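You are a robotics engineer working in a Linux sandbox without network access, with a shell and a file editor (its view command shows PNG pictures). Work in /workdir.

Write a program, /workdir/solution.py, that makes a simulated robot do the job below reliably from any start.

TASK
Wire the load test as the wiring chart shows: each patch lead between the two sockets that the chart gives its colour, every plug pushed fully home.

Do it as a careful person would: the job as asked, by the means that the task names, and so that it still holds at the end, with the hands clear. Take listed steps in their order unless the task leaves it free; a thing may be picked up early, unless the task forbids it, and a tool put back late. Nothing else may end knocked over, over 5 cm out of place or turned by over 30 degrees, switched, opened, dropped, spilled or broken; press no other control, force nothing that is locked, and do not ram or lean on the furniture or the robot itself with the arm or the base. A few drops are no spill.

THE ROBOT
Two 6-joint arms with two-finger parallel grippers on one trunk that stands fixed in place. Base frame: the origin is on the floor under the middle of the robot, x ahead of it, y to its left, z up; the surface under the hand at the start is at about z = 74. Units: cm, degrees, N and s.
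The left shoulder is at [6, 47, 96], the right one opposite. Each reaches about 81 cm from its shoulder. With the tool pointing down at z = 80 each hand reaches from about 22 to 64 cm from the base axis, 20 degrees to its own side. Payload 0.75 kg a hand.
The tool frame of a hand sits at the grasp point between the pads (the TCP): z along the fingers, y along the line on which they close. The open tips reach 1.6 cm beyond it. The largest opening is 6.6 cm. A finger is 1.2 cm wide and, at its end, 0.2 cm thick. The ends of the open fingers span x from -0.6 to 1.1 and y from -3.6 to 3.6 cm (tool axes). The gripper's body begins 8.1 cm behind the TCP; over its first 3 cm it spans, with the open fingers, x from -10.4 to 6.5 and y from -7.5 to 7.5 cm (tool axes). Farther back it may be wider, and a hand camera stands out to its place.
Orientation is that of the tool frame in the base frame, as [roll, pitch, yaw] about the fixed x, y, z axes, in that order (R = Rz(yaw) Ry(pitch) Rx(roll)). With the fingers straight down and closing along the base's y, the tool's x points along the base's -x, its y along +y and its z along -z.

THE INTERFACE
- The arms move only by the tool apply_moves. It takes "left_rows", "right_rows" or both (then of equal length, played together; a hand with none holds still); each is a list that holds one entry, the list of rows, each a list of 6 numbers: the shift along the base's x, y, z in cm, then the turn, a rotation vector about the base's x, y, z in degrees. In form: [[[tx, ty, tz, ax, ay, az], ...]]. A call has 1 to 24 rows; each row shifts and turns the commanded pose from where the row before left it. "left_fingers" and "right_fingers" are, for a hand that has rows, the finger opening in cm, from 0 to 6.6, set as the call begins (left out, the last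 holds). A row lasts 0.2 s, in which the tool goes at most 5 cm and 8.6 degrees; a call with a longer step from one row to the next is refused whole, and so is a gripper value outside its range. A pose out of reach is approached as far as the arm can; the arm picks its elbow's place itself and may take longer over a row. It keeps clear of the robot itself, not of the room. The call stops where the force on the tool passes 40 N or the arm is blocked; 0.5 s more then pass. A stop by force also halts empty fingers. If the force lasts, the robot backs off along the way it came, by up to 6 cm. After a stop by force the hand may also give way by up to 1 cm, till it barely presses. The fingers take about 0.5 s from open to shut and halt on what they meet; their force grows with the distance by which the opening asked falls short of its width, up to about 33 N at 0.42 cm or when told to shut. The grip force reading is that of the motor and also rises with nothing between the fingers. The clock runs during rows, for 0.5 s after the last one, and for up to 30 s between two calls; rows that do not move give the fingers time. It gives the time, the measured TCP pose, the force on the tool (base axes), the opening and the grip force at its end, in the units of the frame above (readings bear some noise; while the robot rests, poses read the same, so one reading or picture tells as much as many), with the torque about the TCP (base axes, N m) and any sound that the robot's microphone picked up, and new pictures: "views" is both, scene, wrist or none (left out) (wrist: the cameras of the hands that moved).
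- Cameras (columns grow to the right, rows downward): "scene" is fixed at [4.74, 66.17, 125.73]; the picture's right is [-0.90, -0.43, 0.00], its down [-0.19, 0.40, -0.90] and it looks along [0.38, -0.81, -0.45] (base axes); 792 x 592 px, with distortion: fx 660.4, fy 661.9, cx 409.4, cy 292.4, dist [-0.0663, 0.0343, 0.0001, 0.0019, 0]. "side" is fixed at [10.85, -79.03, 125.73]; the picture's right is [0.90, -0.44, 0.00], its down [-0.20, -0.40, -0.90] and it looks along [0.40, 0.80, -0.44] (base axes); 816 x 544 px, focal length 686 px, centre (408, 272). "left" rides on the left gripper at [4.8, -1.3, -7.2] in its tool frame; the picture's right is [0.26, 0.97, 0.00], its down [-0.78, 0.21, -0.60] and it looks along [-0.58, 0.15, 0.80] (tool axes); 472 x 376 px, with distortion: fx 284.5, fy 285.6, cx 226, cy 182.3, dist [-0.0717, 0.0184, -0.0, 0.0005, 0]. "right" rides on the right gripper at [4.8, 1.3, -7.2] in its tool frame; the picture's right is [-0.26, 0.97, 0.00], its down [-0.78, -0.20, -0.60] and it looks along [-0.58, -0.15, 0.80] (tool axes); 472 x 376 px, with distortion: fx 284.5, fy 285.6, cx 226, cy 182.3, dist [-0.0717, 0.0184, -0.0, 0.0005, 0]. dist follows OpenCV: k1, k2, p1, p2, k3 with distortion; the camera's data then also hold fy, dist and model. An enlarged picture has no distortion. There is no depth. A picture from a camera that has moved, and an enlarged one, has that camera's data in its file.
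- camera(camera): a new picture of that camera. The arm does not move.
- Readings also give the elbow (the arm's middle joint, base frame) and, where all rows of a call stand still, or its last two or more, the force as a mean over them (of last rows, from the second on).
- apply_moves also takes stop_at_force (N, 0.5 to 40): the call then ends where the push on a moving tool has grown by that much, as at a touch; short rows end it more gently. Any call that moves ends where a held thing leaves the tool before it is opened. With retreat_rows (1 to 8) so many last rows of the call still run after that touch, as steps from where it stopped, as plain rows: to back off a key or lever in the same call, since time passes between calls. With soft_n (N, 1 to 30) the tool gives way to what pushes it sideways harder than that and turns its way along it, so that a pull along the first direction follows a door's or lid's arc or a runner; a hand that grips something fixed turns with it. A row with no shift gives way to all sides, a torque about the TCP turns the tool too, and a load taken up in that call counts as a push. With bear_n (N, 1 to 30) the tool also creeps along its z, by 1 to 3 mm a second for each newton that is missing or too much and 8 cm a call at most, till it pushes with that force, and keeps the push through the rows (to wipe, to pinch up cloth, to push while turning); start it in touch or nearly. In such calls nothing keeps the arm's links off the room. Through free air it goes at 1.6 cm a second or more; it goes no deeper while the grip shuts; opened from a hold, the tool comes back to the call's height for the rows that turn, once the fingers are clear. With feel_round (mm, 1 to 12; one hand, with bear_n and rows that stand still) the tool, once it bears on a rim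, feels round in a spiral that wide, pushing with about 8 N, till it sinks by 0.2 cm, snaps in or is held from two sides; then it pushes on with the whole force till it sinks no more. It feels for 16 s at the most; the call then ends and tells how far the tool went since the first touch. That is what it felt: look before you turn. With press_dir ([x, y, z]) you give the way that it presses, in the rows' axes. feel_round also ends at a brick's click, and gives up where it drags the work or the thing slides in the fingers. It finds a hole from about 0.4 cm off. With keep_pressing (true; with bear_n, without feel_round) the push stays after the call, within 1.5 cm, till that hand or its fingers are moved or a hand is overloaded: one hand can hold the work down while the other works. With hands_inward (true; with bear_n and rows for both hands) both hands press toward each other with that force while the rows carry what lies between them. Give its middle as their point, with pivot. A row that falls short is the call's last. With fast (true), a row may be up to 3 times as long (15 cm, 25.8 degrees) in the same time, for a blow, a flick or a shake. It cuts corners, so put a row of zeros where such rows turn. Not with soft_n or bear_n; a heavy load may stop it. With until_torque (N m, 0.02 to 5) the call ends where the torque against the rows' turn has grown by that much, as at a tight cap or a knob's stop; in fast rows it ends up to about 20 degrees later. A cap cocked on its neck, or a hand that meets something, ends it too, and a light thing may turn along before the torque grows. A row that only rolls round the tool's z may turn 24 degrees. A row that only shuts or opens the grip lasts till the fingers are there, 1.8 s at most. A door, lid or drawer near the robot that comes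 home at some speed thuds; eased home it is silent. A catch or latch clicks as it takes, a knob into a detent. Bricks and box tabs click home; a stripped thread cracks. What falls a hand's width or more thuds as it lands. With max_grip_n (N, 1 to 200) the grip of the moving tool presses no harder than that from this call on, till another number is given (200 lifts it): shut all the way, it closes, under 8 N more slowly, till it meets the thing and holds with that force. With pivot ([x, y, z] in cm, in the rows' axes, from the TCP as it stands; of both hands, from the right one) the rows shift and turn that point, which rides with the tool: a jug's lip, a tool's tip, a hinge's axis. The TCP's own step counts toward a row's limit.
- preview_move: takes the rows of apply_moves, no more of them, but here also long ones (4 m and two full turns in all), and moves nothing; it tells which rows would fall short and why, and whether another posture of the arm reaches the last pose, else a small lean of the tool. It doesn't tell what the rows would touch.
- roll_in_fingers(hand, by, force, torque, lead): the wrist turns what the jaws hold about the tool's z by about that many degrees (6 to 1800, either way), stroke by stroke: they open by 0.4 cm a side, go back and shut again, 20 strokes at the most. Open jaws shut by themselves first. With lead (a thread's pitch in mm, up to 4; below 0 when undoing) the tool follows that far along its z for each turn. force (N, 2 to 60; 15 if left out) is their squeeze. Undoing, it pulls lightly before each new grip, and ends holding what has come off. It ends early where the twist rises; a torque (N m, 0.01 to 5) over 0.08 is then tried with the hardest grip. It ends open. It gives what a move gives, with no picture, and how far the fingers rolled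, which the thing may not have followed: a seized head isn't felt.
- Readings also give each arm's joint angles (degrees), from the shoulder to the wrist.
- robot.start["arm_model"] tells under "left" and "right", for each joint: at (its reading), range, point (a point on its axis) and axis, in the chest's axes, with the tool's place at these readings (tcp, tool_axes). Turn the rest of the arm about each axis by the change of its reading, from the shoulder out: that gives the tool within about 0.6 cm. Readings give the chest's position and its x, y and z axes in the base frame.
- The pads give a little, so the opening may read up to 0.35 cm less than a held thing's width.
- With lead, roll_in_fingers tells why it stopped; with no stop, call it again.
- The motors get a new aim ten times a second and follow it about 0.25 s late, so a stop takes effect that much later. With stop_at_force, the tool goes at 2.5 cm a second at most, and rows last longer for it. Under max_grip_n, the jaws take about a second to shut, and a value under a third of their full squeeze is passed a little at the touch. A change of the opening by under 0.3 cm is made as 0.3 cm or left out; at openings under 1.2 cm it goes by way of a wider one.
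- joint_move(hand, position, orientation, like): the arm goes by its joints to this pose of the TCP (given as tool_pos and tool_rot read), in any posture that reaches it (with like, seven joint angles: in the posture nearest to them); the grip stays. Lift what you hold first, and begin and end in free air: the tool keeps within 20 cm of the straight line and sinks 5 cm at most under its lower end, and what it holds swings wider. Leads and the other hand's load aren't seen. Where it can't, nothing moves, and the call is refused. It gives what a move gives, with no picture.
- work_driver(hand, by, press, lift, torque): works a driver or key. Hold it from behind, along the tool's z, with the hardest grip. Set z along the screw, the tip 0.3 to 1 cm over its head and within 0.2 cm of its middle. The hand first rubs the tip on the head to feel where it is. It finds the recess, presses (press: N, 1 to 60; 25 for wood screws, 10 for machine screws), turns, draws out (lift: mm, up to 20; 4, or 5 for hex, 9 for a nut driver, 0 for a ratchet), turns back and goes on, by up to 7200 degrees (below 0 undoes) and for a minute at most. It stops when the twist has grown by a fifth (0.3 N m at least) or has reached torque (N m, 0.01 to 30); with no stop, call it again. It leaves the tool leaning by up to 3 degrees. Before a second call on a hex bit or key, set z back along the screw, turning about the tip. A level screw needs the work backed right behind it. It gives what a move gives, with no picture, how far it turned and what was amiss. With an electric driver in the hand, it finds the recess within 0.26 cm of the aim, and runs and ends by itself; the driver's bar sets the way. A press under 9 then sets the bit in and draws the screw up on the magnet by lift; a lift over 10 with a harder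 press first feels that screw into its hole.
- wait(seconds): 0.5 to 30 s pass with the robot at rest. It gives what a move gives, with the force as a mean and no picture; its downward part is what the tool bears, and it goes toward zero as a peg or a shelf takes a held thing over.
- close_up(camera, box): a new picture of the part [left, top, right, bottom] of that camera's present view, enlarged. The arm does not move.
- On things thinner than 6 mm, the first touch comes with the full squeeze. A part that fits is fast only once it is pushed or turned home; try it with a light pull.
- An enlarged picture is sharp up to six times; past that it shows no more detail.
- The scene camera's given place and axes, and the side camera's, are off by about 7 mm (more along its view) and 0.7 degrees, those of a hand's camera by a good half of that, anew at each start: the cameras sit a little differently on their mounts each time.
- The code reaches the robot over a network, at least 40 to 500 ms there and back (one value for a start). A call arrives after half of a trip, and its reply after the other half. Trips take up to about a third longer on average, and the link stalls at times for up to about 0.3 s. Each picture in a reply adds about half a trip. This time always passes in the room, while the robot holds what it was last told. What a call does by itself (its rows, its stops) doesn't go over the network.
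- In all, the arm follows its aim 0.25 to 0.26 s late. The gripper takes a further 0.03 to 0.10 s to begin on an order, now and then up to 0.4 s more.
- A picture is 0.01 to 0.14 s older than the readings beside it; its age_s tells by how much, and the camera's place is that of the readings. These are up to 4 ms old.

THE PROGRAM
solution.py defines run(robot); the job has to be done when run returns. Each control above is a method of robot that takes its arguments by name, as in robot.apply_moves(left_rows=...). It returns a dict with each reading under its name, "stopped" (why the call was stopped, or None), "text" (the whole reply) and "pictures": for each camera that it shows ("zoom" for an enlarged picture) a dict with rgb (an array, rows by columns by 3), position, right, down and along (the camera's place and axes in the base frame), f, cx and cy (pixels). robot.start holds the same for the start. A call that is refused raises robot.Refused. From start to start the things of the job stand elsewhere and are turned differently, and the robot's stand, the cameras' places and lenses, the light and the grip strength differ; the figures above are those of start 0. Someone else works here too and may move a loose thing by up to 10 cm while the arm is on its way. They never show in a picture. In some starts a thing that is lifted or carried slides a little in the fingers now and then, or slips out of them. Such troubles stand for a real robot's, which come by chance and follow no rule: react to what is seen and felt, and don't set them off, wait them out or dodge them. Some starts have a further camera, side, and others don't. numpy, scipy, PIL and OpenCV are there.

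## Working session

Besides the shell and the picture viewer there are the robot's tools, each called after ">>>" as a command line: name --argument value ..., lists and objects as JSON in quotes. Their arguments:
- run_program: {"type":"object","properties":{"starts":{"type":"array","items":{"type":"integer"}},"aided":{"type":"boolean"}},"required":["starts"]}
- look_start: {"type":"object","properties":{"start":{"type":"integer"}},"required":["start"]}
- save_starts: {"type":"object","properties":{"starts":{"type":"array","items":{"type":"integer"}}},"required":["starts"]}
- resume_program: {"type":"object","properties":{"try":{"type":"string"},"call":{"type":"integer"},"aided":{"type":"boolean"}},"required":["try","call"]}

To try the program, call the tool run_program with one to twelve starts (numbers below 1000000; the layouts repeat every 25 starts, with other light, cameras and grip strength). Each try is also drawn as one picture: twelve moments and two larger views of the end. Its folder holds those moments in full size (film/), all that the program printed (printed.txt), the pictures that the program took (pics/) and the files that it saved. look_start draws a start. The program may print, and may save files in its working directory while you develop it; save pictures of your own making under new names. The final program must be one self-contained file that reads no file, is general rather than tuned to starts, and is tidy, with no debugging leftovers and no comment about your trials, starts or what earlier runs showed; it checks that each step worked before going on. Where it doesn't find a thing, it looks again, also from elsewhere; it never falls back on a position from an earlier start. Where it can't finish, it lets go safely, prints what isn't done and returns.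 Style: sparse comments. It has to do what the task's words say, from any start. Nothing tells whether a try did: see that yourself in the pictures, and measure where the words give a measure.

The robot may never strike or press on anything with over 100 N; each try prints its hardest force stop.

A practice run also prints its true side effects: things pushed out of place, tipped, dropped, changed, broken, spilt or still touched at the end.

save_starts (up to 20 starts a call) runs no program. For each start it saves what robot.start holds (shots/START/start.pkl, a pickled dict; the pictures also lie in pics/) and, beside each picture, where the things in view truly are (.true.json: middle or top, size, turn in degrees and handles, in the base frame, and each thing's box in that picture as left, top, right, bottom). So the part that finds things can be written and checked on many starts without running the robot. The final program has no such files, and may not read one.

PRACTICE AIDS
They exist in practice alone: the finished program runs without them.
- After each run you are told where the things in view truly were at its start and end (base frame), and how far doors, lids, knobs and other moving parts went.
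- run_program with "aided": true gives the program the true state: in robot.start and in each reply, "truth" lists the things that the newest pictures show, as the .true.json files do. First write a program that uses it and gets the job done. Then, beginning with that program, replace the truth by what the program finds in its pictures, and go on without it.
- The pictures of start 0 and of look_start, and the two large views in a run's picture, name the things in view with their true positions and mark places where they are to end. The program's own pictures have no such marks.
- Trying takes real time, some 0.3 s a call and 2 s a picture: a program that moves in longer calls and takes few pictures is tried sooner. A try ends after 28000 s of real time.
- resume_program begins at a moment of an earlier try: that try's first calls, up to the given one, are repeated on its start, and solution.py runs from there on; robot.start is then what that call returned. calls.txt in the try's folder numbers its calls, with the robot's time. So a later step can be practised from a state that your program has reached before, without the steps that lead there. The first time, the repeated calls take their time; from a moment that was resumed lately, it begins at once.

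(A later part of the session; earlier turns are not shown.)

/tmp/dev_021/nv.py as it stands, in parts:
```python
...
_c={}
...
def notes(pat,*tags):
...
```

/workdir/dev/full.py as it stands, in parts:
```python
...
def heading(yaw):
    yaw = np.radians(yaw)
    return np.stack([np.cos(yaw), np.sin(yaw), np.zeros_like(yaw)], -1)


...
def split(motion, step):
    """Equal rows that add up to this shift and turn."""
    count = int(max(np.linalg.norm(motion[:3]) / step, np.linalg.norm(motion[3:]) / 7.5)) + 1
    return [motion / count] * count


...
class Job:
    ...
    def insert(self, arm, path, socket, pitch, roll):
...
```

>>> run_program --starts '[104,105,106,107,108,109,110,111,112,100]' --aided true

```text
start 104: the program ran to its end; ended at 772 s after 296 calls; force stops 1, the hardest at 40 N; side effects: none; picture: runs/025_start104/film.png
truly, at the start (base frame, cm): yellow patch lead middle [30.3, 24.8, 74.3]; yellow patch plug middle [41.5, 24.0, 74.6], turned -107.0 degrees; yellow patch plug middle [40.1, 19.4, 74.6], turned -107.0 degrees; red patch lead middle [35.7, 6.1, 74.3]; red patch plug middle [46.6, 8.4, 74.6], turned -91.0 degrees; red patch plug middle [46.5, 3.6, 74.6], turned -91.0 degrees; green patch lead middle [39.6, -10.2, 74.3]; green patch plug middle [49.0, -11.4, 74.6], turned -88.0 degrees; green patch plug middle [49.2, -16.2, 74.6], turned -88.0 degrees; black patch lead middle [28.1, -17.9, 74.3]; black patch plug middle [37.0, -11.1, 74.6], turned -65.0 degrees; black patch plug middle [39.0, -15.4, 74.6], turned -65.0 degrees; blue patch lead middle [31.8, -24.7, 74.3]; blue patch plug middle [42.7, -22.0, 74.6], turned -89.0 degrees; blue patch plug middle [42.8, -26.8, 74.6], turned -89.0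 degrees; mains adapter box middle [39.1, -37.5, 76.0], turned -6.0 degrees
truly, at the end (base frame, cm): yellow patch lead middle [41.2, 8.3, 76.6]; yellow patch plug middle [50.9, 16.8, 78.0], turned -90.0 degrees; yellow patch plug middle [50.9, -1.4, 78.0], turned -90.0 degrees; red patch lead middle [41.6, 12.8, 76.7]; red patch plug middle [50.9, 21.2, 78.0], turned -90.0 degrees; red patch plug middle [50.9, 9.7, 78.0], turned -90.0 degrees; green patch lead middle [41.4, -14.4, 76.2]; green patch plug middle [50.9, -14.6, 78.0], turned -90.0 degrees; green patch plug middle [50.9, -21.0, 78.0], turned -90.0 degrees; black patch lead middle [40.4, -0.1, 76.3]; black patch plug middle [50.9, 5.3, 78.0], turned -90.0 degrees; black patch plug middle [51.0, -5.8, 78.0], turned -90.0 degrees; blue patch lead middle [40.7, -17.7, 76.4]; blue patch plug middle [50.9, -10.2, 78.0], turned -89.0 degrees; blue patch plug middle [50.9, -25.4, 78.0], turned -90.0 degrees; long thumb nut middle [34.0, 50.6, 79.6], turned -90.0 degrees
truly, parts that move: shipping carton left bottom flap turns from 90 (shut) to 0 (open) degrees: 0 at the start, 0 to 0 on the way, 0 at the end
All leads are wired as the chart shows.
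{0: 1, 'blue': 1} {'blue': 1}

start 105: the program ran to its end; ended at 971 s after 348 calls; force stops 3, the hardest at 40 N; side effects: none; picture: runs/025_start105/film.png
truly, at the start (base frame, cm): yellow patch lead middle [29.1, 14.7, 74.3]; yellow patch plug middle [38.0, 21.4, 74.6], turned -66.0 degrees; yellow patch plug middle [40.0, 17.1, 74.6], turned -66.0 degrees; red patch lead middle [35.5, 8.6, 74.3]; red patch plug middle [46.5, 10.5, 74.6], turned -93.0 degrees; red patch plug middle [46.2, 5.7, 74.6], turned -93.0 degrees; green patch lead middle [26.8, -0.4, 74.3]; green patch plug middle [37.9, -0.4, 74.6], turned -102.0 degrees; green patch plug middle [37.0, -5.2, 74.6], turned -104.0 degrees; black patch lead middle [37.0, -4.7, 74.3]; black patch plug middle [48.2, -4.0, 74.6], turned -99.0 degrees; black patch plug middle [47.4, -8.7, 74.6], turned -99.0 degrees; blue patch lead middle [31.5, -22.6, 74.3]; blue patch plug middle [41.7, -18.0, 74.6], turned -78.0 degrees; blue patch plug middle [42.7, -22.7, 74.6], turned -78.0 degrees; mains adapter box middle [39.1, -37.5, 76.0], turned -6.0 degrees
truly, at the end (base frame, cm): yellow patch lead middle [48.9, 10.4, 78.8]; yellow patch plug middle [50.9, 16.8, 78.0], turned -90.0 degrees; yellow patch plug middle [50.9, -1.4, 78.0], turned -90.0 degrees; red patch lead middle [40.5, 15.5, 76.1]; red patch plug middle [50.9, 21.2, 78.0], turned -90.0 degrees; red patch plug middle [50.9, 9.7, 78.0], turned -91.0 degrees; green patch lead middle [40.2, -17.9, 76.2]; green patch plug middle [50.9, -14.6, 78.0], turned -90.0 degrees; green patch plug middle [50.9, -21.0, 78.0], turned -90.0 degrees; black patch lead middle [40.4, -0.1, 76.3]; black patch plug middle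 [50.9, 5.3, 78.0], turned -90.0 degrees; black patch plug middle [50.9, -5.8, 78.0], turned -90.0 degrees; blue patch lead middle [40.8, -17.8, 76.1]; blue patch plug middle [50.9, -10.2, 78.0], turned -90.0 degrees; blue patch plug middle [50.9, -25.4, 78.0], turned -90.0 degrees; long thumb nut middle [34.1, 50.6, 79.6], turned -90.0 degrees
truly, parts that move: shipping carton left bottom flap turns from 90 (shut) to 0 (open) degrees: 0 at the start, 0 to 0 on the way, 0 at the end
All leads are wired as the chart shows.
{'red': 2, 'black': 0.3, 3: 1, 2: 2} {}

start 106: the program ran to its end; ended at 782 s after 266 calls; force stops 0; side effects: none; picture: runs/025_start106/film.png
truly, at the start (base frame, cm): yellow patch lead middle [32.0, 26.7, 74.4]; yellow patch plug middle [42.3, 30.8, 74.6], turned -81.0 degrees; yellow patch plug middle [43.2, 26.5, 74.6], turned -82.0 degrees; red patch lead middle [29.5, 21.6, 74.4]; red patch plug middle [40.5, 19.9, 74.6], turned -109.0 degrees; red patch plug middle [39.1, 16.4, 74.6], turned -105.0 degrees; green patch lead middle [26.7, 3.4, 74.3]; green patch plug middle [35.9, 9.7, 74.6], turned -69.0 degrees; green patch plug middle [37.8, 5.1, 74.6], turned -69.0 degrees; black patch lead middle [35.1, 8.8, 74.2]; black patch plug middle [46.2, 10.2, 74.6], turned -95.0 degrees; black patch plug middle [45.8, 5.4, 74.6], turned -95.0 degrees; blue patch lead middle [27.3, -9.8, 74.3]; blue patch plug middle [38.5, -10.3, 74.6], turned -105.0 degrees; blue patch plug middle [37.3, -15.0, 74.6], turned -105.0 degrees; burnt power module middle [34.1, 49.0, 74.9], turned -84.0 degrees
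truly, at the end (base frame, cm): yellow patch lead middle [41.3, 17.6, 76.2]; yellow patch plug middle [50.9, 26.8, 78.0], turned -90.0 degrees; yellow patch plug middle [50.9, 8.6, 78.0], turned -90.0 degrees; red patch lead middle [41.1, 25.6, 77.3]; red patch plug middle [50.9, 31.2, 78.0], turned 90.0 degrees; red patch plug middle [50.9, 19.7, 78.0], turned 91.0 degrees; green patch lead middle [40.2, -7.9, 76.2]; green patch plug middle [50.9, -4.6, 78.0], turned -90.0 degrees; green patch plug middle [50.9, -11.0, 78.0], turned -90.0 degrees; black patch lead middle [40.5, 9.7, 76.2]; black patch plug middle [50.9, 15.3, 78.0], turned -90.0 degrees; black patch plug middle [51.0, 4.2, 78.0], turned -90.0 degrees; blue patch lead middle [40.8, -7.8, 76.2]; blue patch plug middle [50.9, -0.2, 78.0], turned -90.0 degrees; blue patch plug middle [50.9, -15.4, 78.0], turned -90.0 degrees; shipping carton left bottom flap middle [29.1, -43.5, 74.8], turned to 0.0 degrees (shut 90.0, open 0.0)
truly, parts that move: shipping carton left bottom flap turns from 90 (shut) to 0 (open) degrees: 0 at the start, 0 to 0 on the way, 0 at the end
All leads are wired as the chart shows.
{5: 1, 'red': 0.3} {}

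start 107: the program ran to its end; ended at 714 s after 274 calls; force stops 0; side effects: none; picture: runs/025_start107/film.png
truly, at the start (base frame, cm): yellow patch lead middle [31.9, 27.2, 74.3]; yellow patch plug middle [42.6, 24.0, 74.6], turned -120.0 degrees; yellow patch plug middle [40.2, 19.8, 74.6], turned -120.0 degrees; red patch lead middle [26.4, 7.2, 74.3]; red patch plug middle [36.9, 10.9, 74.6], turned -83.0 degrees; red patch plug middle [37.5, 6.2, 74.6], turned -83.0 degrees; green patch lead middle [36.7, -2.0, 74.3]; green patch plug middle [44.7, 5.9, 74.6], turned -58.0 degrees; green patch plug middle [47.2, 1.9, 74.6], turned -58.0 degrees; black patch lead middle [29.4, -10.4, 74.3]; black patch plug middle [40.6, -10.7, 74.6], turned -104.0 degrees; black patch plug middle [39.5, -15.3, 74.6], turned -104.0 degrees; blue patch lead middle [29.2, -17.8, 74.3]; blue patch plug middle [39.9, -21.2, 74.6], turned -120.0 degrees; blue patch plug middle [37.5, -25.4, 74.6], turned -120.0 degrees; burnt power module middle [34.1, 39.0, 74.9], turned -84.0 degrees
truly, at the end (base frame, cm): yellow patch lead middle [41.4, 7.6, 76.2]; yellow patch plug middle [50.9, 16.8, 78.0], turned -90.0 degrees; yellow patch plug middle [50.9, -1.4, 78.0], turned -90.0 degrees; red patch lead middle [40.5, 15.5, 76.1]; red patch plug middle [50.9, 21.2, 78.0], turned -90.0 degrees; red patch plug middle [50.9, 9.7, 78.0], turned -90.0 degrees; green patch lead middle [40.2, -17.9, 76.2]; green patch plug middle [50.9, -14.6, 78.0], turned -90.0 degrees; green patch plug middle [50.9, -21.0, 78.0], turned -90.0 degrees; black patch lead middle [40.5, -0.1, 76.2]; black patch plug middle [50.9, 5.3, 78.0], turned -90.0 degrees; black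 patch plug middle [50.9, -5.8, 78.0], turned -90.0 degrees; blue patch lead middle [40.8, -17.9, 76.4]; blue patch plug middle [50.9, -10.2, 78.0], turned -90.0 degrees; blue patch plug middle [50.9, -25.4, 78.0], turned -90.0 degrees; long thumb nut middle [34.1, 50.6, 79.6], turned -90.0 degrees
truly, parts that move: shipping carton left bottom flap turns from 90 (shut) to 0 (open) degrees: 0 at the start, 0 to 0 on the way, 0 at the end
All leads are wired as the chart shows.
{5: 1} {}

start 108: the program ran to its end; ended at 977 s after 342 calls; force stops 1, the hardest at 45 N; side effects: none; picture: runs/025_start108/film.png
truly, at the start (base frame, cm): yellow patch lead middle [29.7, 19.5, 74.3]; yellow patch plug middle [40.6, 22.2, 74.6], turned -86.0 degrees; yellow patch plug middle [40.5, 18.7, 74.6], turned -85.0 degrees; red patch lead middle [29.4, 15.3, 74.4]; red patch plug middle [40.2, 12.9, 74.6], turned -113.0 degrees; red patch plug middle [38.6, 9.3, 74.6], turned -112.0 degrees; green patch lead middle [36.1, -7.4, 74.3]; green patch plug middle [44.5, 0.0, 74.6], turned -61.0 degrees; green patch plug middle [46.8, -4.2, 74.6], turned -61.0 degrees; black patch lead middle [29.4, -12.7, 74.4]; black patch plug middle [40.3, -10.9, 74.6], turned -92.0 degrees; black patch plug middle [40.4, -15.9, 74.6], turned -95.0 degrees; blue patch lead middle [35.5, -31.9, 74.3]; blue patch plug middle [43.9, -24.6, 74.6], turned -60.0 degrees; blue patch plug middle [46.3, -28.8, 74.6], turned -60.0 degrees; mains adapter box middle [39.1, -37.5, 76.0], turned -6.0 degrees
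truly, at the end (base frame, cm): yellow patch lead middle [41.3, 7.8, 76.1]; yellow patch plug middle [50.9, 16.8, 78.0], turned -90.0 degrees; yellow patch plug middle [50.9, -1.4, 78.0], turned -91.0 degrees; red patch lead middle [41.1, 16.4, 76.7]; red patch plug middle [50.9, 21.2, 78.0], turned 91.0 degrees; red patch plug middle [50.9, 9.7, 78.0], turned 89.0 degrees; green patch lead middle [40.2, -18.0, 76.2]; green patch plug middle [50.9, -14.6, 78.0], turned -90.0 degrees; green patch plug middle [51.0, -21.0, 78.0], turned -90.0 degrees; black patch lead middle [40.4, -0.2, 76.2]; black patch plug middle [50.9, 5.3, 78.0], turned -89.0 degrees; black patch plug middle [50.9, -5.8, 78.0], turned -90.0 degrees; blue patch lead middle [40.7, -17.6, 76.5]; blue patch plug middle [50.9, -10.2, 78.0], turned -89.0 degrees; blue patch plug middle [50.9, -25.4, 78.0], turned -90.0 degrees; long thumb nut middle [34.1, 50.6, 79.6], turned -90.0 degrees
truly, parts that move: shipping carton left bottom flap turns from 90 (shut) to 0 (open) degrees: 0 at the start, 0 to 0 on the way, 0 at the end
All leads are wired as the chart shows.
{'red': 1.3, 2: 1, 3: 1, 'blue': 2} {'red': 1, 'blue': 2}

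start 109: the program ran to its end; ended at 989 s after 396 calls; force stops 1, the hardest at 44 N; side effects: none; picture: runs/025_start109/film.png
truly, at the start (base frame, cm): yellow patch lead middle [33.5, 26.0, 74.3]; yellow patch plug middle [43.8, 21.9, 74.6], turned -124.0 degrees; yellow patch plug middle [41.1, 17.9, 74.6], turned -124.0 degrees; red patch lead middle [26.2, 5.1, 74.5]; red patch plug middle [35.7, 11.4, 74.6], turned -71.0 degrees; red patch plug middle [37.0, 6.7, 74.6], turned -65.0 degrees; green patch lead middle [32.9, -0.7, 74.4]; green patch plug middle [44.1, -1.4, 74.6], turned -103.0 degrees; green patch plug middle [42.7, -6.0, 74.6], turned -106.0 degrees; black patch lead middle [29.2, -11.7, 74.3]; black patch plug middle [40.4, -10.7, 74.6], turned -98.0 degrees; black patch plug middle [39.7, -15.5, 74.6], turned -98.0 degrees; blue patch lead middle [25.0, -20.6, 74.3]; blue patch plug middle [36.0, -19.0, 74.6], turned -94.0 degrees; blue patch plug middle [35.7, -23.8, 74.6], turned -94.0 degrees; mains adapter box middle [39.1, -37.5, 76.0], turned -6.0 degrees
truly, at the end (base frame, cm): yellow patch lead middle [41.3, 7.6, 76.2]; yellow patch plug middle [50.9, 16.8, 78.0], turned -89.0 degrees; yellow patch plug middle [50.9, -1.4, 78.0], turned -90.0 degrees; red patch lead middle [40.5, 15.2, 76.1]; red patch plug middle [50.9, 21.2, 78.0], turned -90.0 degrees; red patch plug middle [50.9, 9.7, 78.0], turned -90.0 degrees; green patch lead middle [42.3, -13.0, 76.4]; green patch plug middle [51.0, -14.6, 78.0], turned -90.0 degrees; green patch plug middle [50.9, -21.0, 78.0], turned -90.0 degrees; black patch lead middle [40.5, -0.1, 76.2]; black patch plug middle [50.9, 5.3, 78.0], turned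 -90.0 degrees; black patch plug middle [50.9, -5.8, 78.0], turned -90.0 degrees; blue patch lead middle [40.7, -17.4, 76.8]; blue patch plug middle [50.9, -10.2, 78.0], turned -90.0 degrees; blue patch plug middle [50.9, -25.4, 78.0], turned -91.0 degrees; long thumb nut middle [34.0, 50.6, 79.6], turned -90.0 degrees
truly, parts that move: shipping carton left bottom flap turns from 90 (shut) to 0 (open) degrees: 0 at the start, 0 to 0 on the way, 0 at the end
All leads are wired as the chart shows.
{8: 1, 'black': 6.3, 7: 1} {'black': 2}

start 110: the program ran to its end; ended at 810 s after 312 calls; force stops 1, the hardest at 40 N; side effects: none; picture: runs/025_start110/film.png
truly, at the start (base frame, cm): yellow patch lead middle [35.0, 18.0, 74.3]; yellow patch plug middle [44.8, 23.3, 74.6], turned -75.0 degrees; yellow patch plug middle [46.1, 18.6, 74.6], turned -75.0 degrees; red patch lead middle [30.0, 6.3, 74.3]; red patch plug middle [40.2, 10.9, 74.6], turned -78.0 degrees; red patch plug middle [41.2, 6.2, 74.6], turned -78.0 degrees; green patch lead middle [33.8, -5.8, 74.3]; green patch plug middle [42.7, 1.0, 74.6], turned -65.0 degrees; green patch plug middle [44.7, -3.4, 74.6], turned -65.0 degrees; black patch lead middle [32.6, -12.8, 74.4]; black patch plug middle [43.3, -9.7, 74.6], turned -83.0 degrees; black patch plug middle [43.7, -14.2, 74.6], turned -92.0 degrees; blue patch lead middle [34.9, -16.9, 74.3]; blue patch plug middle [44.9, -21.9, 74.6], turned -129.0 degrees; blue patch plug middle [41.9, -25.7, 74.6], turned -128.0 degrees; mains adapter box middle [39.1, -37.5, 76.0], turned -6.0 degrees
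truly, at the end (base frame, cm): yellow patch lead middle [41.7, 7.7, 75.8]; yellow patch plug middle [50.9, 16.8, 78.0], turned -90.0 degrees; yellow patch plug middle [50.9, -1.4, 78.0], turned -91.0 degrees; red patch lead middle [40.5, 15.4, 76.2]; red patch plug middle [50.9, 21.2, 78.0], turned -90.0 degrees; red patch plug middle [50.9, 9.7, 78.0], turned -90.0 degrees; green patch lead middle [40.3, -18.0, 75.9]; green patch plug middle [50.9, -14.6, 78.0], turned -90.0 degrees; green patch plug middle [50.9, -21.0, 78.0], turned -90.0 degrees; black patch lead middle [40.4, -0.1, 76.2]; black patch plug middle [50.9, 5.3, 78.0], turned -90.0 degrees; black patch plug middle [50.9, -5.8, 78.0], turned -90.0 degrees; blue patch lead middle [40.7, -17.6, 76.4]; blue patch plug middle [50.9, -10.2, 78.0], turned -89.0 degrees; blue patch plug middle [50.9, -25.4, 78.0], turned -90.0 degrees; long thumb nut middle [34.1, 50.6, 79.6], turned -90.0 degrees
All leads are wired as the chart shows.
{'red': 1, 3: 1, 'blue': 1} {'red': 1, 'blue': 1}

start 111: the program ran to its end; ended at 691 s after 285 calls; force stops 0; side effects: none; picture: runs/025_start111/film.png
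truly, at the start (base frame, cm): yellow patch lead middle [28.0, 5.8, 74.3]; yellow patch plug middle [37.2, 12.0, 74.6], turned -69.0 degrees; yellow patch plug middle [39.0, 7.5, 74.6], turned -69.0 degrees; red patch lead middle [36.6, 4.3, 74.2]; red patch plug middle [47.0, 8.7, 74.6], turned -103.0 degrees; red patch plug middle [45.9, 4.0, 74.6], turned -103.0 degrees; green patch lead middle [33.3, -8.3, 74.3]; green patch plug middle [44.2, -5.4, 74.6], turned -88.0 degrees; green patch plug middle [44.3, -10.2, 74.6], turned -88.0 degrees; black patch lead middle [34.4, -20.2, 74.3]; black patch plug middle [44.9, -16.5, 74.6], turned -83.0 degrees; black patch plug middle [45.5, -21.2, 74.6], turned -83.0 degrees; blue patch lead middle [32.6, -38.2, 74.3]; blue patch plug middle [43.7, -36.8, 74.6], turned -96.0 degrees; blue patch plug middle [43.3, -41.6, 74.6], turned -96.0 degrees; mains adapter box middle [39.1, -47.5, 76.0], turned -6.0 degrees
truly, at the end (base frame, cm): yellow patch lead middle [41.3, -2.3, 76.3]; yellow patch plug middle [50.9, 6.8, 78.0], turned -90.0 degrees; yellow patch plug middle [50.9, -11.4, 78.0], turned -90.0 degrees; red patch lead middle [41.3, 3.1, 76.1]; red patch plug middle [50.9, 11.2, 78.0], turned -90.0 degrees; red patch plug middle [50.9, -0.3, 78.0], turned -90.0 degrees; green patch lead middle [40.2, -28.1, 76.1]; green patch plug middle [50.9, -24.6, 78.0], turned -90.0 degrees; green patch plug middle [50.9, -31.0, 78.0], turned -90.0 degrees; black patch lead middle [40.4, -10.1, 76.2]; black patch plug middle [50.9, -4.7, 78.0], turned -90.0 degrees; black patch plug middle [50.9, -15.8, 78.0], turned -90.0 degrees; blue patch lead middle [40.7, -27.9, 76.5]; blue patch plug middle [50.9, -20.2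, 78.0], turned -90.0 degrees; blue patch plug middle [50.9, -35.4, 78.0], turned -90.0 degrees; module cooler middle [34.1, 45.0, 78.8], turned -90.0 degrees
All leads are wired as the chart shows.
{'blue': 2} {'blue': 1}

start 112: the program ran to its end; ended at 818 s after 327 calls; force stops 0; side effects: none; picture: runs/025_start112/film.png
truly, at the start (base frame, cm): yellow patch lead middle [28.7, 17.2, 74.3]; yellow patch plug middle [39.8, 19.4, 74.6], turned -88.0 degrees; yellow patch plug middle [39.5, 14.6, 74.6], turned -93.0 degrees; red patch lead middle [27.3, 8.7, 74.3]; red patch plug middle [38.5, 10.9, 74.6], turned -88.0 degrees; red patch plug middle [37.9, 6.2, 74.6], turned -93.0 degrees; green patch lead middle [28.4, 1.6, 74.3]; green patch plug middle [39.6, 0.8, 74.6], turned -107.0 degrees; green patch plug middle [38.2, -3.8, 74.6], turned -106.0 degrees; black patch lead middle [35.3, -6.8, 74.3]; black patch plug middle [46.4, -5.5, 74.6], turned -96.0 degrees; black patch plug middle [45.9, -10.3, 74.6], turned -96.0 degrees; blue patch lead middle [35.2, -23.7, 74.3]; blue patch plug middle [45.4, -19.0, 74.6], turned -78.0 degrees; blue patch plug middle [46.4, -23.7, 74.6], turned -78.0 degrees; mains adapter box middle [39.1, -37.5, 76.0], turned -6.0 degrees
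truly, at the end (base frame, cm): yellow patch lead middle [41.4, 7.5, 76.0]; yellow patch plug middle [50.9, 16.8, 78.0], turned -90.0 degrees; yellow patch plug middle [50.9, -1.4, 78.0], turned -90.0 degrees; red patch lead middle [40.5, 15.6, 76.1]; red patch plug middle [50.9, 21.2, 78.0], turned -90.0 degrees; red patch plug middle [50.9, 9.7, 78.0], turned -91.0 degrees; green patch lead middle [40.3, -17.9, 76.2]; green patch plug middle [51.0, -14.6, 78.0], turned -90.0 degrees; green patch plug middle [51.0, -21.0, 78.0], turned -90.0 degrees; black patch lead middle [40.6, -1.1, 76.3]; black patch plug middle [50.9, -5.8, 78.0], turned 91.0 degrees; black patch plug middle [50.9, 5.3, 78.0], turned 91.0 degrees; blue patch lead middle [42.3, -14.7, 77.4]; blue patch plug middle [50.9, -10.2, 78.0], turned -90.0 degrees; blue patch plug middle [50.9, -25.4, 78.0], turned -91.0 degrees; long thumb nut middle [34.0, 50.6, 79.6], turned -90.0 degrees
truly, parts that move: shipping carton left bottom flap turns from 90 (shut) to 0 (open) degrees: 0 at the start, 0 to 0 on the way, 0 at the end
All leads are wired as the chart shows.
{8: 1, 'black': 2.3, 'blue': 1} {'black': 2, 'blue': 1}

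start 100: the program ran to its end; ended at 765 s after 312 calls; force stops 2, the hardest at 44 N; side effects: none; picture: runs/025_start100/film.png
truly, at the start (base frame, cm): yellow patch lead middle [24.7, 12.9, 74.5]; yellow patch plug middle [32.5, 20.7, 74.6], turned -57.0 degrees; yellow patch plug middle [35.3, 16.7, 74.6], turned -60.0 degrees; red patch lead middle [26.1, 13.2, 74.2]; red patch plug middle [36.9, 10.1, 74.6], turned -119.0 degrees; red patch plug middle [34.5, 6.0, 74.6], turned -116.0 degrees; green patch lead middle [35.1, 3.1, 74.3]; green patch plug middle [46.5, 5.6, 74.6], turned -84.0 degrees; green patch plug middle [45.4, 1.4, 74.6], turned -88.0 degrees; black patch lead middle [37.3, -6.7, 74.3]; black patch plug middle [48.5, -7.6, 74.6], turned -105.0 degrees; black patch plug middle [47.1, -12.2, 74.6], turned -108.0 degrees; blue patch lead middle [32.9, -30.1, 74.3]; blue patch plug middle [43.7, -27.4, 74.6], turned -89.0 degrees; blue patch plug middle [43.9, -32.2, 74.6], turned -89.0 degrees; mains adapter box middle [39.1, -37.5, 76.0], turned -6.0 degrees
truly, at the end (base frame, cm): yellow patch lead middle [41.4, 7.4, 76.0]; yellow patch plug middle [50.9, 16.8, 78.0], turned -90.0 degrees; yellow patch plug middle [50.9, -1.4, 78.0], turned -91.0 degrees; red patch lead middle [40.5, 15.6, 76.2]; red patch plug middle [50.9, 21.2, 78.0], turned -90.0 degrees; red patch plug middle [50.9, 9.7, 78.0], turned -91.0 degrees; green patch lead middle [40.3, -18.0, 76.1]; green patch plug middle [50.9, -14.6, 78.0], turned -90.0 degrees; green patch plug middle [50.9, -21.0, 78.0], turned -90.0 degrees; black patch lead middle [40.4, -0.1, 76.2]; black patch plug middle [50.9, 5.3, 78.0], turned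 -90.0 degrees; black patch plug middle [50.9, -5.8, 78.0], turned -90.0 degrees; blue patch lead middle [40.7, -18.1, 76.5]; blue patch plug middle [50.9, -10.2, 78.0], turned -90.0 degrees; blue patch plug middle [50.9, -25.4, 78.0], turned -90.0 degrees; long thumb nut middle [34.1, 50.6, 79.6], turned -90.0 degrees
truly, parts that move: shipping carton left bottom flap turns from 90 (shut) to 0 (open) degrees: 0 at the start, 0 to 0 on the way, 0 at the end
All leads are wired as the chart shows.
{'yellow': 1, 3: 1, 'blue': 2} {'yellow': 1, 'blue': 1}
```

```bash
cd /workdir; python3 dev/sm.py '025*' | sed -E 's/(D[0-9.]+\([^)]*\)) \1( \1)*/\1*/' | cut -c1-160 | grep -v "other leads lie too near"; cat dev/rec.py | head -50
```

```text
== 025_start100 clean 9
84 yel(0.7 49,18,34) s4 l 25,0,0,-20 !!something is in way of yellow D2.5(34,14>29,20)
173 bla(0.8 48,-8,-16) s3 r 25,0,0,20 a a P20-
194 I3:0.40,0.74 P18+
265 blu(0.9 36,-18,-75) s9 r 25,0,0,0 way1.3/-3.5S w0.10 w0.13 !!blue is not in fingers
== 025_start104 clean 8
60 red(0.9 46,8,-2) s0 l 25,0,0,0 a a P24-
86 I0:0.42,0.90 P18+
193 gre(0.8 49,-12,31) s7 r 25,0,0,0 a a miss0.13 a a P20+
== 025_start105 clean 8
156 red(0.8 47,10,-3) s0 l 25,0,0,0 a58 !!plug sits badly in fingers
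169 red(0.8 45,9,-35) s0 l 25,0,0,0 way0.5/-2.0 a a !!another lead hangs on pin
231 bla(0.8 47,-9,-5) s5 r 25,0,0,0 !!black is not where it was
233 bla(0.9 48,-4,-5) s3 r 25,0,0,20 a a P18-
254 I3:0.41,0.75 P20+
268 bla(0.8 47,-9,-35) s5 r 25,0,0,0 a a P20+ I1:0.00,0.89 I2:0.16,0.88
306 I2:0.09,0.89 P24-
320 I2:0.15,0.88 P24-
334 I2:0.18,0.88 I2:0.20,0.88
== 025_start106 clean 9
107 bla(0.9 46,7,9) s5 l 25,0,0,-5 a a P20-
130 I5:0.39,0.79 P18+
206 red(0.9 41,19,-14) s0 l 25,0,0,0 !!red is not where it was
== 025_start107 clean 9
185 bla(0.7 39,-13,-72) s5 r 25,0,0,0 a a a P20-
208 I5:0.39,0.78 P18+
== 025_start108 clean 7
57 yel(0.9 40,18,4) s4 l 25,0,0,-20 a a miss-0.09 a a a P18+
108 red(1.0 38,9,-17) s2 l 25,0,0,0 !!red is not where it was
133 red(0.9 49,13,33) s0 l 25,0,0,0 !!something is in way of red D2.5(35,6>29,16) I2:0.26,0.91
151 I2:0.27,0.91 P24-
190 bla(0.9 40,-11,-1) s3 r 25,0,0,20 a ah16 a P20-
213 I3:0.93,0.80 P20+
261 blu(0.9 38,-30,2) s9 r 25,0,0,0 a a miss0.07 a a P24+
== 025_start109 clean 8
14 gre(0.9 43,-6,-17) s8 r 25,0,0,0 a a P24-
39 I8:0.47,0.90 P18+
159 bla(0.8 40,-11,-7) s3 r 25,0,0,20 !!black is not where it was
161 !!a black is not to be seen D2.6(26,-10>26,1)
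246 bla(0.7 37,-14,-68) s5 r 25,0,0,0 way0.7/-2.5S w0.28 w0.25 !!black is not in fingers
261 bla(0.7 37,-16,-85) s5 r 25,0,0,0 way0.9/-3.5S w0.34 w0.28 !!black is not in fingers
272 !!a black is not to be seen D2.2(36,-10>31,-4)
294 bla(0.7 36,-14,-80) s5 r 25,0,0,0 way0.9/-3.5S a50h32 ah7>1.7 a>2.4 !!plug sits badly in fingers
313 bla(0.9 40,-11,-55) s5 r 25,0,0,0 way0.5/2.0S a46h8 a56h11 a46h4 a44h36 !!plug sits badly in fingers
333 bla(0.7 39,-13,-70) s5 r 25,0,0,0 way0.6/2.5S a a P20+ I7:0.07,0.89
367 I7:0.07,0.89 P24-
== 025_start110 clean 9
177 bla(0.9 43,-9,6) s3 r 25,0,0,25 a a P18-
196 I3:0.50,0.75 P20+
255 blu(0.9 48,-19,15) s6 r 25,0,0,0 !!something is in way of blue D2.5(34,-24>32,-14)
== 025_start111 clean 10
233 blu(1.0 36,-27,-75) s9 r 25,0,0,0 way1.1/-3.5S w0.11 w0.16 !!blue is not in fingers
== 025_start112 clean 9
14 gre(1.0 37,-3,-16) s8 r 25,0,0,0 way0.8/0.5 a ah35 P24-
39 I8:0.43,0.91 P18+
167 !!a black is not to be seen D2.0(41,-23>30,-25)
248 bla(0.7 40,-14,52) s3 r 25,5,0,20 !!black is not where it was
249 !!a black is not to be seen D2.8(35,-13>25,-7)
import traceback,copy,pickle,time,numpy as np
np.set_printoptions(precision=2,suppress=True,linewidth=170)
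class Rec:
    def __init__(s,robot): s.r=robot; s.start=robot.start; s.Refused=robot.Refused; s.n=0; s.truth=robot.start.get('truth'); s.out=open('log.txt','w'); s.notes=[]; s.calls=[]; s.t=0
    def say(s,*a): print(*a,file=s.out,flush=True)
    def __getattr__(s,name):
        f=getattr(s.r,name)
        def g(**k):
            r=f(**k); s.n+=1
            if r.get('truth'): s.truth=r['truth']
            s.t=r.get('time',s.t)
            s.calls.append((name,k,{a:b for a,b in r.items() if a not in('pictures','text')}))
            h='left' if 'left_rows' in k else 'right' if 'right_rows' in k else k.get('hand')
            if h and h+'_tool_pos' in r:
                ex={a:b for a,b in r.items() if not a.startswith(('left_','right_','chest','left j','right j','stop')) and a not in('text','pictures','truth','time','stopped')}
                s.say('  ',s.n,h[0],r[h+'_tool_pos'],r[h+'_tool_rot'],'F',r.get(h+'_mean force',r[h+'_ft_force']),'w',r[h+'_width'],'q4,5 %d %d'%tuple(r[h+'_joint angles'][4:6]),(r['stopped'] or '')[11:70],'t',r['time'],ex or '')
            return r
        return g
def freeze(x):
    n=type(x).__name__
    if n=='Arm': a=copy.copy(x); a.robot=None; a.reply=None; return a
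    if n in('Job','Dev'): return {k:freeze(v) for k,v in x.__dict__.items() if k!='robot'}
    if isinstance(x,Exception): return None
    if n=='Counter': return x.copy()
    if n=='View': v=copy.copy(x); v.arm=freeze(x.arm); v.clear=None; v.arm.clear=None if not hasattr(v.arm,'clear') else v.arm.clear.astype(bool); return v
    if isinstance(x,(list,tuple)): return [freeze(i) for i in x]
    if isinstance(x,dict): return {k:freeze(i) for k,i in x.items()}
    return copy.deepcopy(x)
def note(s,tag,**d):
    R=s.robot; R.notes.append(dict(tag=tag,n=R.n,truth=R.truth,sockets=copy.deepcopy(s.sockets),seated=set(s.seated),**freeze(d)))
    def f(k,v):
        n=type(v).__name__
        if n=='Arm': return v.name
        if n=='View' or k=='error': return ''
        if k=='way': return ' '.join(getattr(i,'name',None) or str(i) for i in v)
        if k=='lying': return ' '.join(c[:3]+str([np.round(p,1).tolist() for p in P]) for c,P in v.items() if P)
        if isinstance(v,float): return f'{k}={v:.2f}'
        return f'{k}={v}'
    if 'error' in d and type(d['error']).__name__ not in('Failed','Hindered','Moved'): R.say(''.join(traceback.format_exception(d['error'])))
    if tag=='state': return R.say(R.n,'STATE',sorted(s.seated),sorted(s.loose))
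    R.say(R.n,tag.upper(),*[f(k,v) for k,v in d.items()])
def save(R): pickle.dump(R.start,open('start.pkl','wb')); pickle.dump(R.notes,open('notes.pkl','wb')); pickle.dump(R.calls,open('calls.pkl','wb'))

def restore(robot,Dev,cases):
    """cases: (run, call) pairs; the one whose readings match is taken"""
    import os,full
    now=robot.start
    for run,call in cases:
        C=pickle.load(open(f'/workdir/runs/{run}/calls.pkl','rb')); r=[c[2] for c in C[:call] if 'left_tool_pos' in c[2]][-1]
        if all(np.allclose(r[h+'_tool_pos'],now[h+'_tool_pos'],atol=.1) for h in('left','right')): break
```

```bash
cd /workdir; for d in runs/025*; do grep -B3 -A2 "passed its limit" $d/log.txt | cut -c1-150 | sed "s/^/${d:14} /" | grep -v "^[0-9]* --"; echo; done | sed -E 's/ t [0-9.]+ *$//; s/q4,5//' | head -70
```

```text
100 85 WAY cost=0.04 along=0.00 left=1.30 right=1.30 spanned=False
100    86 l [48.81, 17.92, 79.96] [-178.8, 26.9, -141.7] F [-15.94, 8.3, 23.72] w 2.4  -32 55 
100 86 HOVER  colour=yellow plug=[ 0.94 49.07 18.73 37.2 ] miss=0.79
100    87 l [48.73, 17.85, 80.09] [-177.5, 26.1, -138.8] F [-2.1, 0.5, 5.2] w 2.53  -31 55 row 4 (left hand): the force on the tool passed its limit a
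100 87 HOVER  colour=yellow plug=[ 0.94 49.   18.49 35.  ] miss=0.67
100    88 l [48.86, 17.75, 79.93] [-177.2, 25.7, -141.0] F [-8.91, 4.02, 20.85] w 2.34  -31 54 
100 88 HOVER  colour=yellow plug=[ 0.94 49.12 18.56 35.4 ] miss=0.82
100    89 l [48.89, 17.63, 80.02] [-177.0, 25.7, -140.5] F [-15.18, 8.56, 34.56] w 2.43  -31 54 row 5 (left hand): the force on the tool passed its li
100    90 l [49.08, 17.32, 79.81] [-176.0, 25.9, -140.4] F [1.7, -2.5, 2.2] w 2.43  -32 53 row 8 (left hand): the force on the tool changed by as much
100    91 l [49.2, 16.95, 77.24] [-174.8, 26.0, -140.2] F [0.5, -0.2, 1.2] w 2.18  -33 49 row 24 (left hand): the force on the tool changed by as muc 

104    252 r [32.79, -26.13, 75.63] [178.9, -1.7, -120.8] F [-0.9, -0.42, 0.48] w 0.99  0 35 
104    253 r [32.78, -21.99, 75.78] [-179.3, 0.5, -111.1] F [-3.7, -2.9, 2.1] w 0.99  0 35 
104    254 r [31.86, -19.7, 75.61] [-179.8, -1.0, -101.8] F [-4.4, -12.3, 12.6] w 1.01  -1 38 
104    255 r [31.74, -17.95, 75.62] [179.9, -1.8, -95.4] F [2.7, 5.7, 0.9] w 0.99  -1 40 row 5 (right hand): the force on the tool passed its limit  t
104    256 r [31.7, -18.07, 75.65] [179.8, -2.2, -95.4] F [-0.97, -1.78, 0.33] w 2.42  -1 41 
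104    257 r [29.19, -18.71, 86.94] [-179.7, -1.8, -96.3] F [5.1, 3.6, -0.4] w 2.42  -1 56 

105 153 PUSHED load=20 heard=True
105    154 l [50.42, -0.34, 78.58] [-163.3, 23.2, -174.4] F [-10.13, 11.09, 4.41] w 1.05  -12 40 
105    155 l [50.44, -0.37, 78.45] [-163.4, 23.1, -174.4] F [-7.92, 8.74, 2.08] w 2.46  -12 40 
105    156 l [46.27, 2.47, 82.97] [-168.6, 20.2, -175.2] F [1.6, -0.4, -1.2] w 2.49  -13 46 row 6 (left hand): the force on the tool passed its limit 
105 156 STATE [1, 4, 6, 7, 8, 9] []
105 156 WIRE colour=red plug=[ 0.78 46.65  9.88 -3.  ] socket=0 left grip=[25, 0, 0] roll=0
105    314 l [50.11, 10.26, 78.26] [175.9, 14.3, 177.5] F [-21.55, 1.1, -0.45] w 1.02  -14 58 
105    315 l [50.36, 10.27, 78.3] [175.8, 14.3, 177.4] F [-22.67, 1.89, 0.12] w 1.02  -14 58 
105    316 l [50.72, 10.22, 78.25] [175.9, 14.4, 177.3] F [-27.74, 3.01, -0.46] w 1.02  -14 59 
105    317 l [50.7, 10.43, 78.28] [175.4, 14.2, 176.9] F [-5.9, 6.7, 2.7] w 1.02  -14 59 row 4 (left hand): the force on the tool passed its limit a t
105 317 PUSHED load=24 heard=False
105    318 l [50.69, 10.43, 78.28] [175.4, 14.2, 176.9] F [-8.73, 8.4, 0.6] w 1.02  -14 59 
105    328 l [50.33, 10.27, 78.14] [176.0, 14.9, 177.8] F [-19.21, -1.37, 0.87] w 1.02  -15 57 
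105    329 l [50.66, 10.27, 78.18] [176.0, 14.6, 177.7] F [-19.68, -1.59, 1.97] w 1.02  -14 58 
105    330 l [50.74, 10.23, 78.15] [175.6, 14.4, 177.1] F [-31.93, 5.44, 1.19] w 1.02  -14 59 
105    331 l [50.69, 10.42, 78.18] [175.2, 14.3, 176.9] F [-5.6, 6.8, 1.5] w 1.02  -15 59 row 3 (left hand): the force on the tool passed its limit a 
105 331 PUSHED load=24 heard=False
105    332 l [50.68, 10.42, 78.19] [175.1, 14.3, 176.9] F [-8.52, 8.14, 0.12] w 1.02  -15 59 



108    146 l [32.01, 13.16, 75.91] [178.1, -0.7, 97.9] F [7.4, -5.8, -0.9] w 0.99  -2 43 
108    147 l [31.25, 15.45, 76.71] [176.9, 0.3, 87.8] F [20.2, -12.5, 0.4] w 1.25  -3 39 
108    148 l [30.87, 15.79, 76.49] [177.5, 0.0, 87.5] F [15.14, -8.62, 0.81] w 2.69  -3 39 
108    149 l [32.01, 16.6, 85.99] [174.0, 1.7, 89.5] F [9.3, -3.8, -4.4] w 3.17  -4 49 row 5 (left hand): the force on the tool passed its limit a
108    150 l [40.39, 9.76, 85.67] [176.1, 19.1, 168.7] F [-4.05, 5.93, 0.77] w 6.59  -20 51 
108 151 INSPECT  socket=2 gap=0.26 clear=0.91

109    311 r [38.84, -6.45, 76.04] [-179.6, 16.9, 177.8] F [0.27, -2.32, 2.57] w 2.41  -20 45 
109    312 r [37.13, -8.17, 85.74] [-177.6, 16.7, 175.5] F [14.1, 3.1, -9.9] w 2.49  -18 58 
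109 312 STATE [0, 1, 2, 3, 4, 6, 7, 8, 9] []
109    313 r [35.98, -8.74, 90.36] [-175.7, 10.6, 178.9] F [2.4, -0.2, 1.5] w 6.58  -11 69 row 4 (right hand): the force on the tool passed its limit 
109 313 SEARCH  bla[[0.9, 40.4, -11.1, -54.8]]
109 313 STATE [0, 1, 2, 3, 4, 6, 7, 8, 9] []

110    267 r [33.19, -25.03, 75.33] [-177.7, -5.2, -111.8] F [-0.72, -0.32, 0.66] w 1.0  -7 38 
110    268 r [33.63, -21.73, 75.55] [-175.5, -4.1, -102.2] F [-3.1, -4.1, 1.3] w 1.0  -9 38 
110    269 r [32.98, -19.23, 75.27] [-176.3, -5.8, -93.4] F [-2.4, -10.9, 8.2] w 1.02  -9 41 
110    270 r [32.87, -16.47, 75.29] [-176.6, -7.3, -84.7] F [1.6, 4.1, -0.1] w 1.0  -10 45 row 6 (right hand): the force on the tool passed its limit 
110    271 r [32.73, -16.47, 75.28] [-176.6, -7.5, -84.7] F [-0.22, 3.72, 2.21] w 2.35  -10 45 
110    272 r [30.67, -17.41, 86.49] [-174.8, -8.0, -87.6] F [3.5, 4.4, -1.8] w 2.4  -10 59 
```

```bash
cd /workdir; cat > /tmp/near.py <<'E'
import sys; sys.path.insert(0,'/workdir/dev')
import nv
from nv import *
rows=[]
for run in sorted(glob.glob('/workdir/runs/02[1245]_*')):
    d=run.split('/')[-1]; N=notes(d)
    for i,n in enumerate(N):
        if n['tag']!='wire' or not n['seated']: continue
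        p=n['plug']; S=n['sockets'][sorted(n['seated'])]
        c=p[1:3]-0.45*heading(p[3])[:2]
        dy=np.abs(S[:,1]-c[1]).min()
        out='ok'; fz=0
        for m in N[i+1:]:
            if m['tag'] in('state','aim'): break
            if m['tag']=='trouble': out=m['text'][:14]
            if m['tag']=='hover': fz=max(fz,m['view'].arm.force[2])
        if c[0]>42 and dy<6.5 and not out.startswith(('other','the ')): rows.append((round(dy,1),round(n['sockets'][0,0]-c[0],1),int(p[3]),out,int(fz),n['id']))
    nv._c.clear()
for r in sorted(rows): print(*r,end=' | ')
E
python3 /tmp/near.py
```

```text
0.0 7.1 28 ok 4 025s110#153 | 0.4 3.2 23 ok 2 025s105#134 | 0.4 8.5 40 ok 2 022s18#287 | 0.8 9.3 21 ok 2 021s10#216 | 1.1 8.6 -37 ok 2 024s219#343 | 1.1 9.8 18 ok 1 024s103#144 | 1.2 5.1 12 something is i 8 024s121#240 | 1.3 2.9 30 something is i 27 021s0#86 | 1.3 4.6 15 something is i 6 025s110#255 | 1.3 7.7 50 ok 2 025s112#267 | 1.7 1.8 12 ok 9 024s101#154 | 1.7 3.2 33 something is i 23 025s100#84 | 1.8 6.7 27 ok 2 021s10#349 | 1.8 7.3 -27 ok 2 021s11#228 | 1.8 9.8 56 ok 2 024s103#172 | 1.9 9.0 -57 ok 1 025s110#211 | 2.0 5.3 6 something is i 9 024s101#197 | 2.0 6.2 -35 ok 1 025s105#268 | 2.0 9.1 -34 ok 1 024s124#204 | 2.1 6.0 -60 ok 2 021s11#381 | 2.3 9.5 -33 ok 1 021s11#393 | 2.5 4.9 -5 ok 2 025s105#233 | 2.5 9.2 -27 ok 2 021s9#333 | 2.9 6.2 20 something is i 2 022s18#96 | 2.9 7.2 -49 ok 2 022s14#196 | 3.0 3.7 32 something is i 2 025s108#133 | 3.0 6.4 12 ok 2 021s12#187 | 3.0 6.9 -43 ok 2 024s102#180 | 3.0 7.6 -15 ok 3 021s10#472 | 3.1 5.7 -1 ok 2 021s12#273 | 3.1 6.4 14 ok 2 025s112#185 | 3.1 6.9 17 ok 2 021s10#106 | 3.1 6.9 32 ok 1 025s107#241 | 3.2 4.4 19 ok 1 025s108#169 | 3.2 7.1 11 ok 1 022s13#171 | 3.3 8.8 -79 ok 2 024s219#177 | 3.3 9.1 -44 ok 2 022s18#195 | 3.4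 2.0 -16 ok 2 025s104#99 | 3.4 4.6 -2 ok 2 022s16#153 | 3.4 8.7 25 ok 2 024s102#151 | 3.6 4.0 -1 ok 2 024s102#86 | 3.7 4.2 24 ok 2 024s121#148 | 3.7 7.1 36 ok 2 021s10#126 | 3.7 9.7 12 ok 2 022s16#199 | 3.9 6.4 -43 ok 1 021s0#211 | 3.9 8.1 39 ok 1 022s16#234 | 4.0 6.6 -45 ok 2 025s100#208 | 4.0 9.8 5 ok 2 022s15#232 | 4.1 7.4 -44 ok 2 021s11#296 | 4.1 9.3 29 ok 2 021s8#195 | 4.2 5.6 -37 ok 2 022s17#190 | 4.3 4.2 -5 ok 2 024s123#250 | 4.4 4.4 2 ok 1 022s16#176 | 4.5 7.6 -45 ok 1 025s111#177 | 4.7 9.0 6 ok 1 025s110#177 | 4.8 5.6 30 ok 2 024s120#153 | 4.8 9.6 -2 ok 2 022s18#172 | 4.9 8.3 35 ok 2 024s120#107 | 5.2 8.7 -32 ok 2 022s18#149 | 5.3 3.8 -31 ok 2 024s120#179 | 5.3 7.9 5 ok 2 025s111#153 | 5.3 8.1 6 ok 1 021s11#276 | 5.5 5.6 -39 ok 1 024s101#126 | 5.6 3.6 -13 ok 2 024s102#130 | 5.6 4.9 12 ok 2 024s122#38 | 5.6 5.3 22 ok 2 024s121#104 | 5.7 8.0 13 ok 2 022s14#161 | 5.7 9.3 -8 ok 2 021s11#315 | 5.8 4.5 -15 ok 1 025s100#173 | 5.8 9.0 -5 ok 2 025s111#198 | 5.9 5.4 -16 ok 2 025s112#101 | 6.0 4.9 -11 ok 2 021s0#177 | 6.3 3.8 31 ok 2 025s104#193 | 6.3 6.5 -3 ok 2 025s105#156 | 6.3 7.1 23 ok 1 022s17#166 | 6.3 9.3 1 ok 2 021s0#246 | 6.4 7.2 -44 ok 1 021s8#216 | 6.4 9.3 1 ok 2 025s100#230 | 
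```

```bash
cd /workdir; sed -n 50,80p dev/rec.py; for s in 104 110 108; do grep -E "TROUBLE|DRAW" runs/025_start$s/log.txt | cut -c1-120; done; sed -n '/^2[56][0-9] DRAW/,+12p' runs/025_start110/log.txt | cut -c1-130 | tail -11; grep -B9 " 149 l" runs/025_start108/log.txt | cut -c1-130
```

```text
        if all(np.allclose(r[h+'_tool_pos'],now[h+'_tool_pos'],atol=.1) for h in('left','right')): break
    else: raise Exception('no case matches')
    f=f'/workdir/runs/{run}/start.pkl'; R=Rec(robot); R.start=pickle.load(open(f if os.path.exists(f) else f'/workdir/shots/{run[9:]}/start.pkl','rb'))
    j=Dev(R); N=pickle.load(open(f'/workdir/runs/{run}/notes.pkl','rb')); R.n=call if 0 else 0
    def take(a):
        b=j.arms[a.name=='right']
        for k in('offsets','slack','mount','table','touched','wood','panel_error'): setattr(b,k,getattr(a,k))
        b.clear=np.float32(a.clear)
    for n in N:
        if n['n']>call: break
        j.sockets=n['sockets']; j.seated=set(n['seated']); j.panel=j.sockets[:,0].mean()
        if n['tag']=='chart': j.wiring=n['wiring']
        if n['tag']=='search':
            j.lying=n['lying']
            for c,P in j.lying.items():
                if P: j.last_seen[c]=np.mean([p[2] for p in P])
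        if 'view' in n: take(n['view'].arm)
        if n['tag']=='state':
            for k,v in n['job'].items():
                if k=='arms': [take(a) for a in v]
                else: setattr(j,k,v)
    for a in j.arms: a.read(now); a.reply=dict(now,pictures={}); a.parked=abs(a.pos[1])>38 and a.pos[2]>100
    return R,j,(run,call)
248 TROUBLE text=other leads lie too near the blue plug
249 DRAW  merit=2.48 right [ 33.4  -25.77  74.22] 60 [ 30.55 -15.15  74.22]
120 TROUBLE text=other leads lie too near the red plug
121 DRAW  merit=2.65 left [26.2   8.35 73.88] 20 [26.2  19.35 73.88]
261 TROUBLE text=something is in the way of the blue plug
264 DRAW  merit=2.50 right [ 34.4  -24.45  73.97] 60 [ 31.55 -13.83  73.97]
109 TROUBLE text=the red plug is not where it was
138 TROUBLE text=something is in the way of the red plug
141 DRAW  merit=2.52 left [34.8   6.39 74.28] -60 [29.3  15.92 74.28]
251 TROUBLE text=other leads lie too near the blue plug
252 DRAW  merit=2.60 right [ 35.   -29.61  74.18] 20 [ 25.47 -24.11  74.18]
296 TROUBLE text=other leads lie too near the blue plug
297 DRAW  merit=2.42 right [ 33.4  -26.01  74.24] 70 [ 28.2  -23.01  74.24]
   266 r [33.26, -25.1, 75.33] [-177.5, -5.3, -111.8] F [-0.7, 0.5, 4.3] w 2.0 q4,5 -7 38 row 13 (right hand): the force on the to
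   267 r [33.19, -25.03, 75.33] [-177.7, -5.2, -111.8] F [-0.72, -0.32, 0.66] w 1.0 q4,5 -7 38  t 709.5 
   268 r [33.63, -21.73, 75.55] [-175.5, -4.1, -102.2] F [-3.1, -4.1, 1.3] w 1.0 q4,5 -9 38  t 711.1 
   269 r [32.98, -19.23, 75.27] [-176.3, -5.8, -93.4] F [-2.4, -10.9, 8.2] w 1.02 q4,5 -9 41  t 712.8 
   270 r [32.87, -16.47, 75.29] [-176.6, -7.3, -84.7] F [1.6, 4.1, -0.1] w 1.0 q4,5 -10 45 row 6 (right hand): the force on the to
   271 r [32.73, -16.47, 75.28] [-176.6, -7.5, -84.7] F [-0.22, 3.72, 2.21] w 2.35 q4,5 -10 45  t 716.2 
   272 r [30.67, -17.41, 86.49] [-174.8, -8.0, -87.6] F [3.5, 4.4, -1.8] w 2.4 q4,5 -10 59  t 718.2 
   273 r [41.52, -24.7, 87.19] [-169.5, 21.6, -161.8] F [2.15, 2.42, 0.67] w 6.6 q4,5 -28 39  t 721.5 
274 INSPECT  socket=9 gap=-0.10 clear=0.90
274 STATE [0, 1, 2, 3, 4, 5, 7, 8, 9] []
   275 r [28.24, -17.76, 101.54] [-171.0, 5.6, -169.8] F [0.11, -0.4, -2.69] w 6.6 q4,5 -10 84  t 724.2 
   141 l [26.59, 14.14, 102.5] [177.5, 0.6, 171.9] F [1.6, -2.47, -0.97] w 6.59 q4,5 -2 86  t 429.8 
141 DRAW  merit=2.52 left [34.8   6.39 74.28] -60 [29.3  15.92 74.28]
   142 l [34.84, 7.39, 76.99] [179.2, -1.6, 117.9] F [0.45, -1.71, 1.56] w 1.95 q4,5 -1 57  t 434.4 
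   143 l [34.81, 7.49, 75.56] [179.3, -1.9, 117.9] F [1.4, -3.3, 0.7] w 1.95 q4,5 -1 55 row 11 (left hand): the force on the tool 
   144 l [34.67, 7.7, 75.57] [179.4, -2.6, 117.9] F [-0.7, 0.85, -0.17] w 0.93 q4,5 -1 56  t 439.5 
   145 l [33.9, 9.47, 76.25] [178.2, -1.0, 108.7] F [5.3, -6.7, -3.4] w 0.93 q4,5 -2 51  t 441.2 
   146 l [32.01, 13.16, 75.91] [178.1, -0.7, 97.9] F [7.4, -5.8, -0.9] w 0.99 q4,5 -2 43  t 443.4 
   147 l [31.25, 15.45, 76.71] [176.9, 0.3, 87.8] F [20.2, -12.5, 0.4] w 1.25 q4,5 -3 39  t 445.6 
   148 l [30.87, 15.79, 76.49] [177.5, 0.0, 87.5] F [15.14, -8.62, 0.81] w 2.69 q4,5 -3 39  t 447.5 
   149 l [32.01, 16.6, 85.99] [174.0, 1.7, 89.5] F [9.3, -3.8, -4.4] w 3.17 q4,5 -4 49 row 5 (left hand): the force on the tool pa
```

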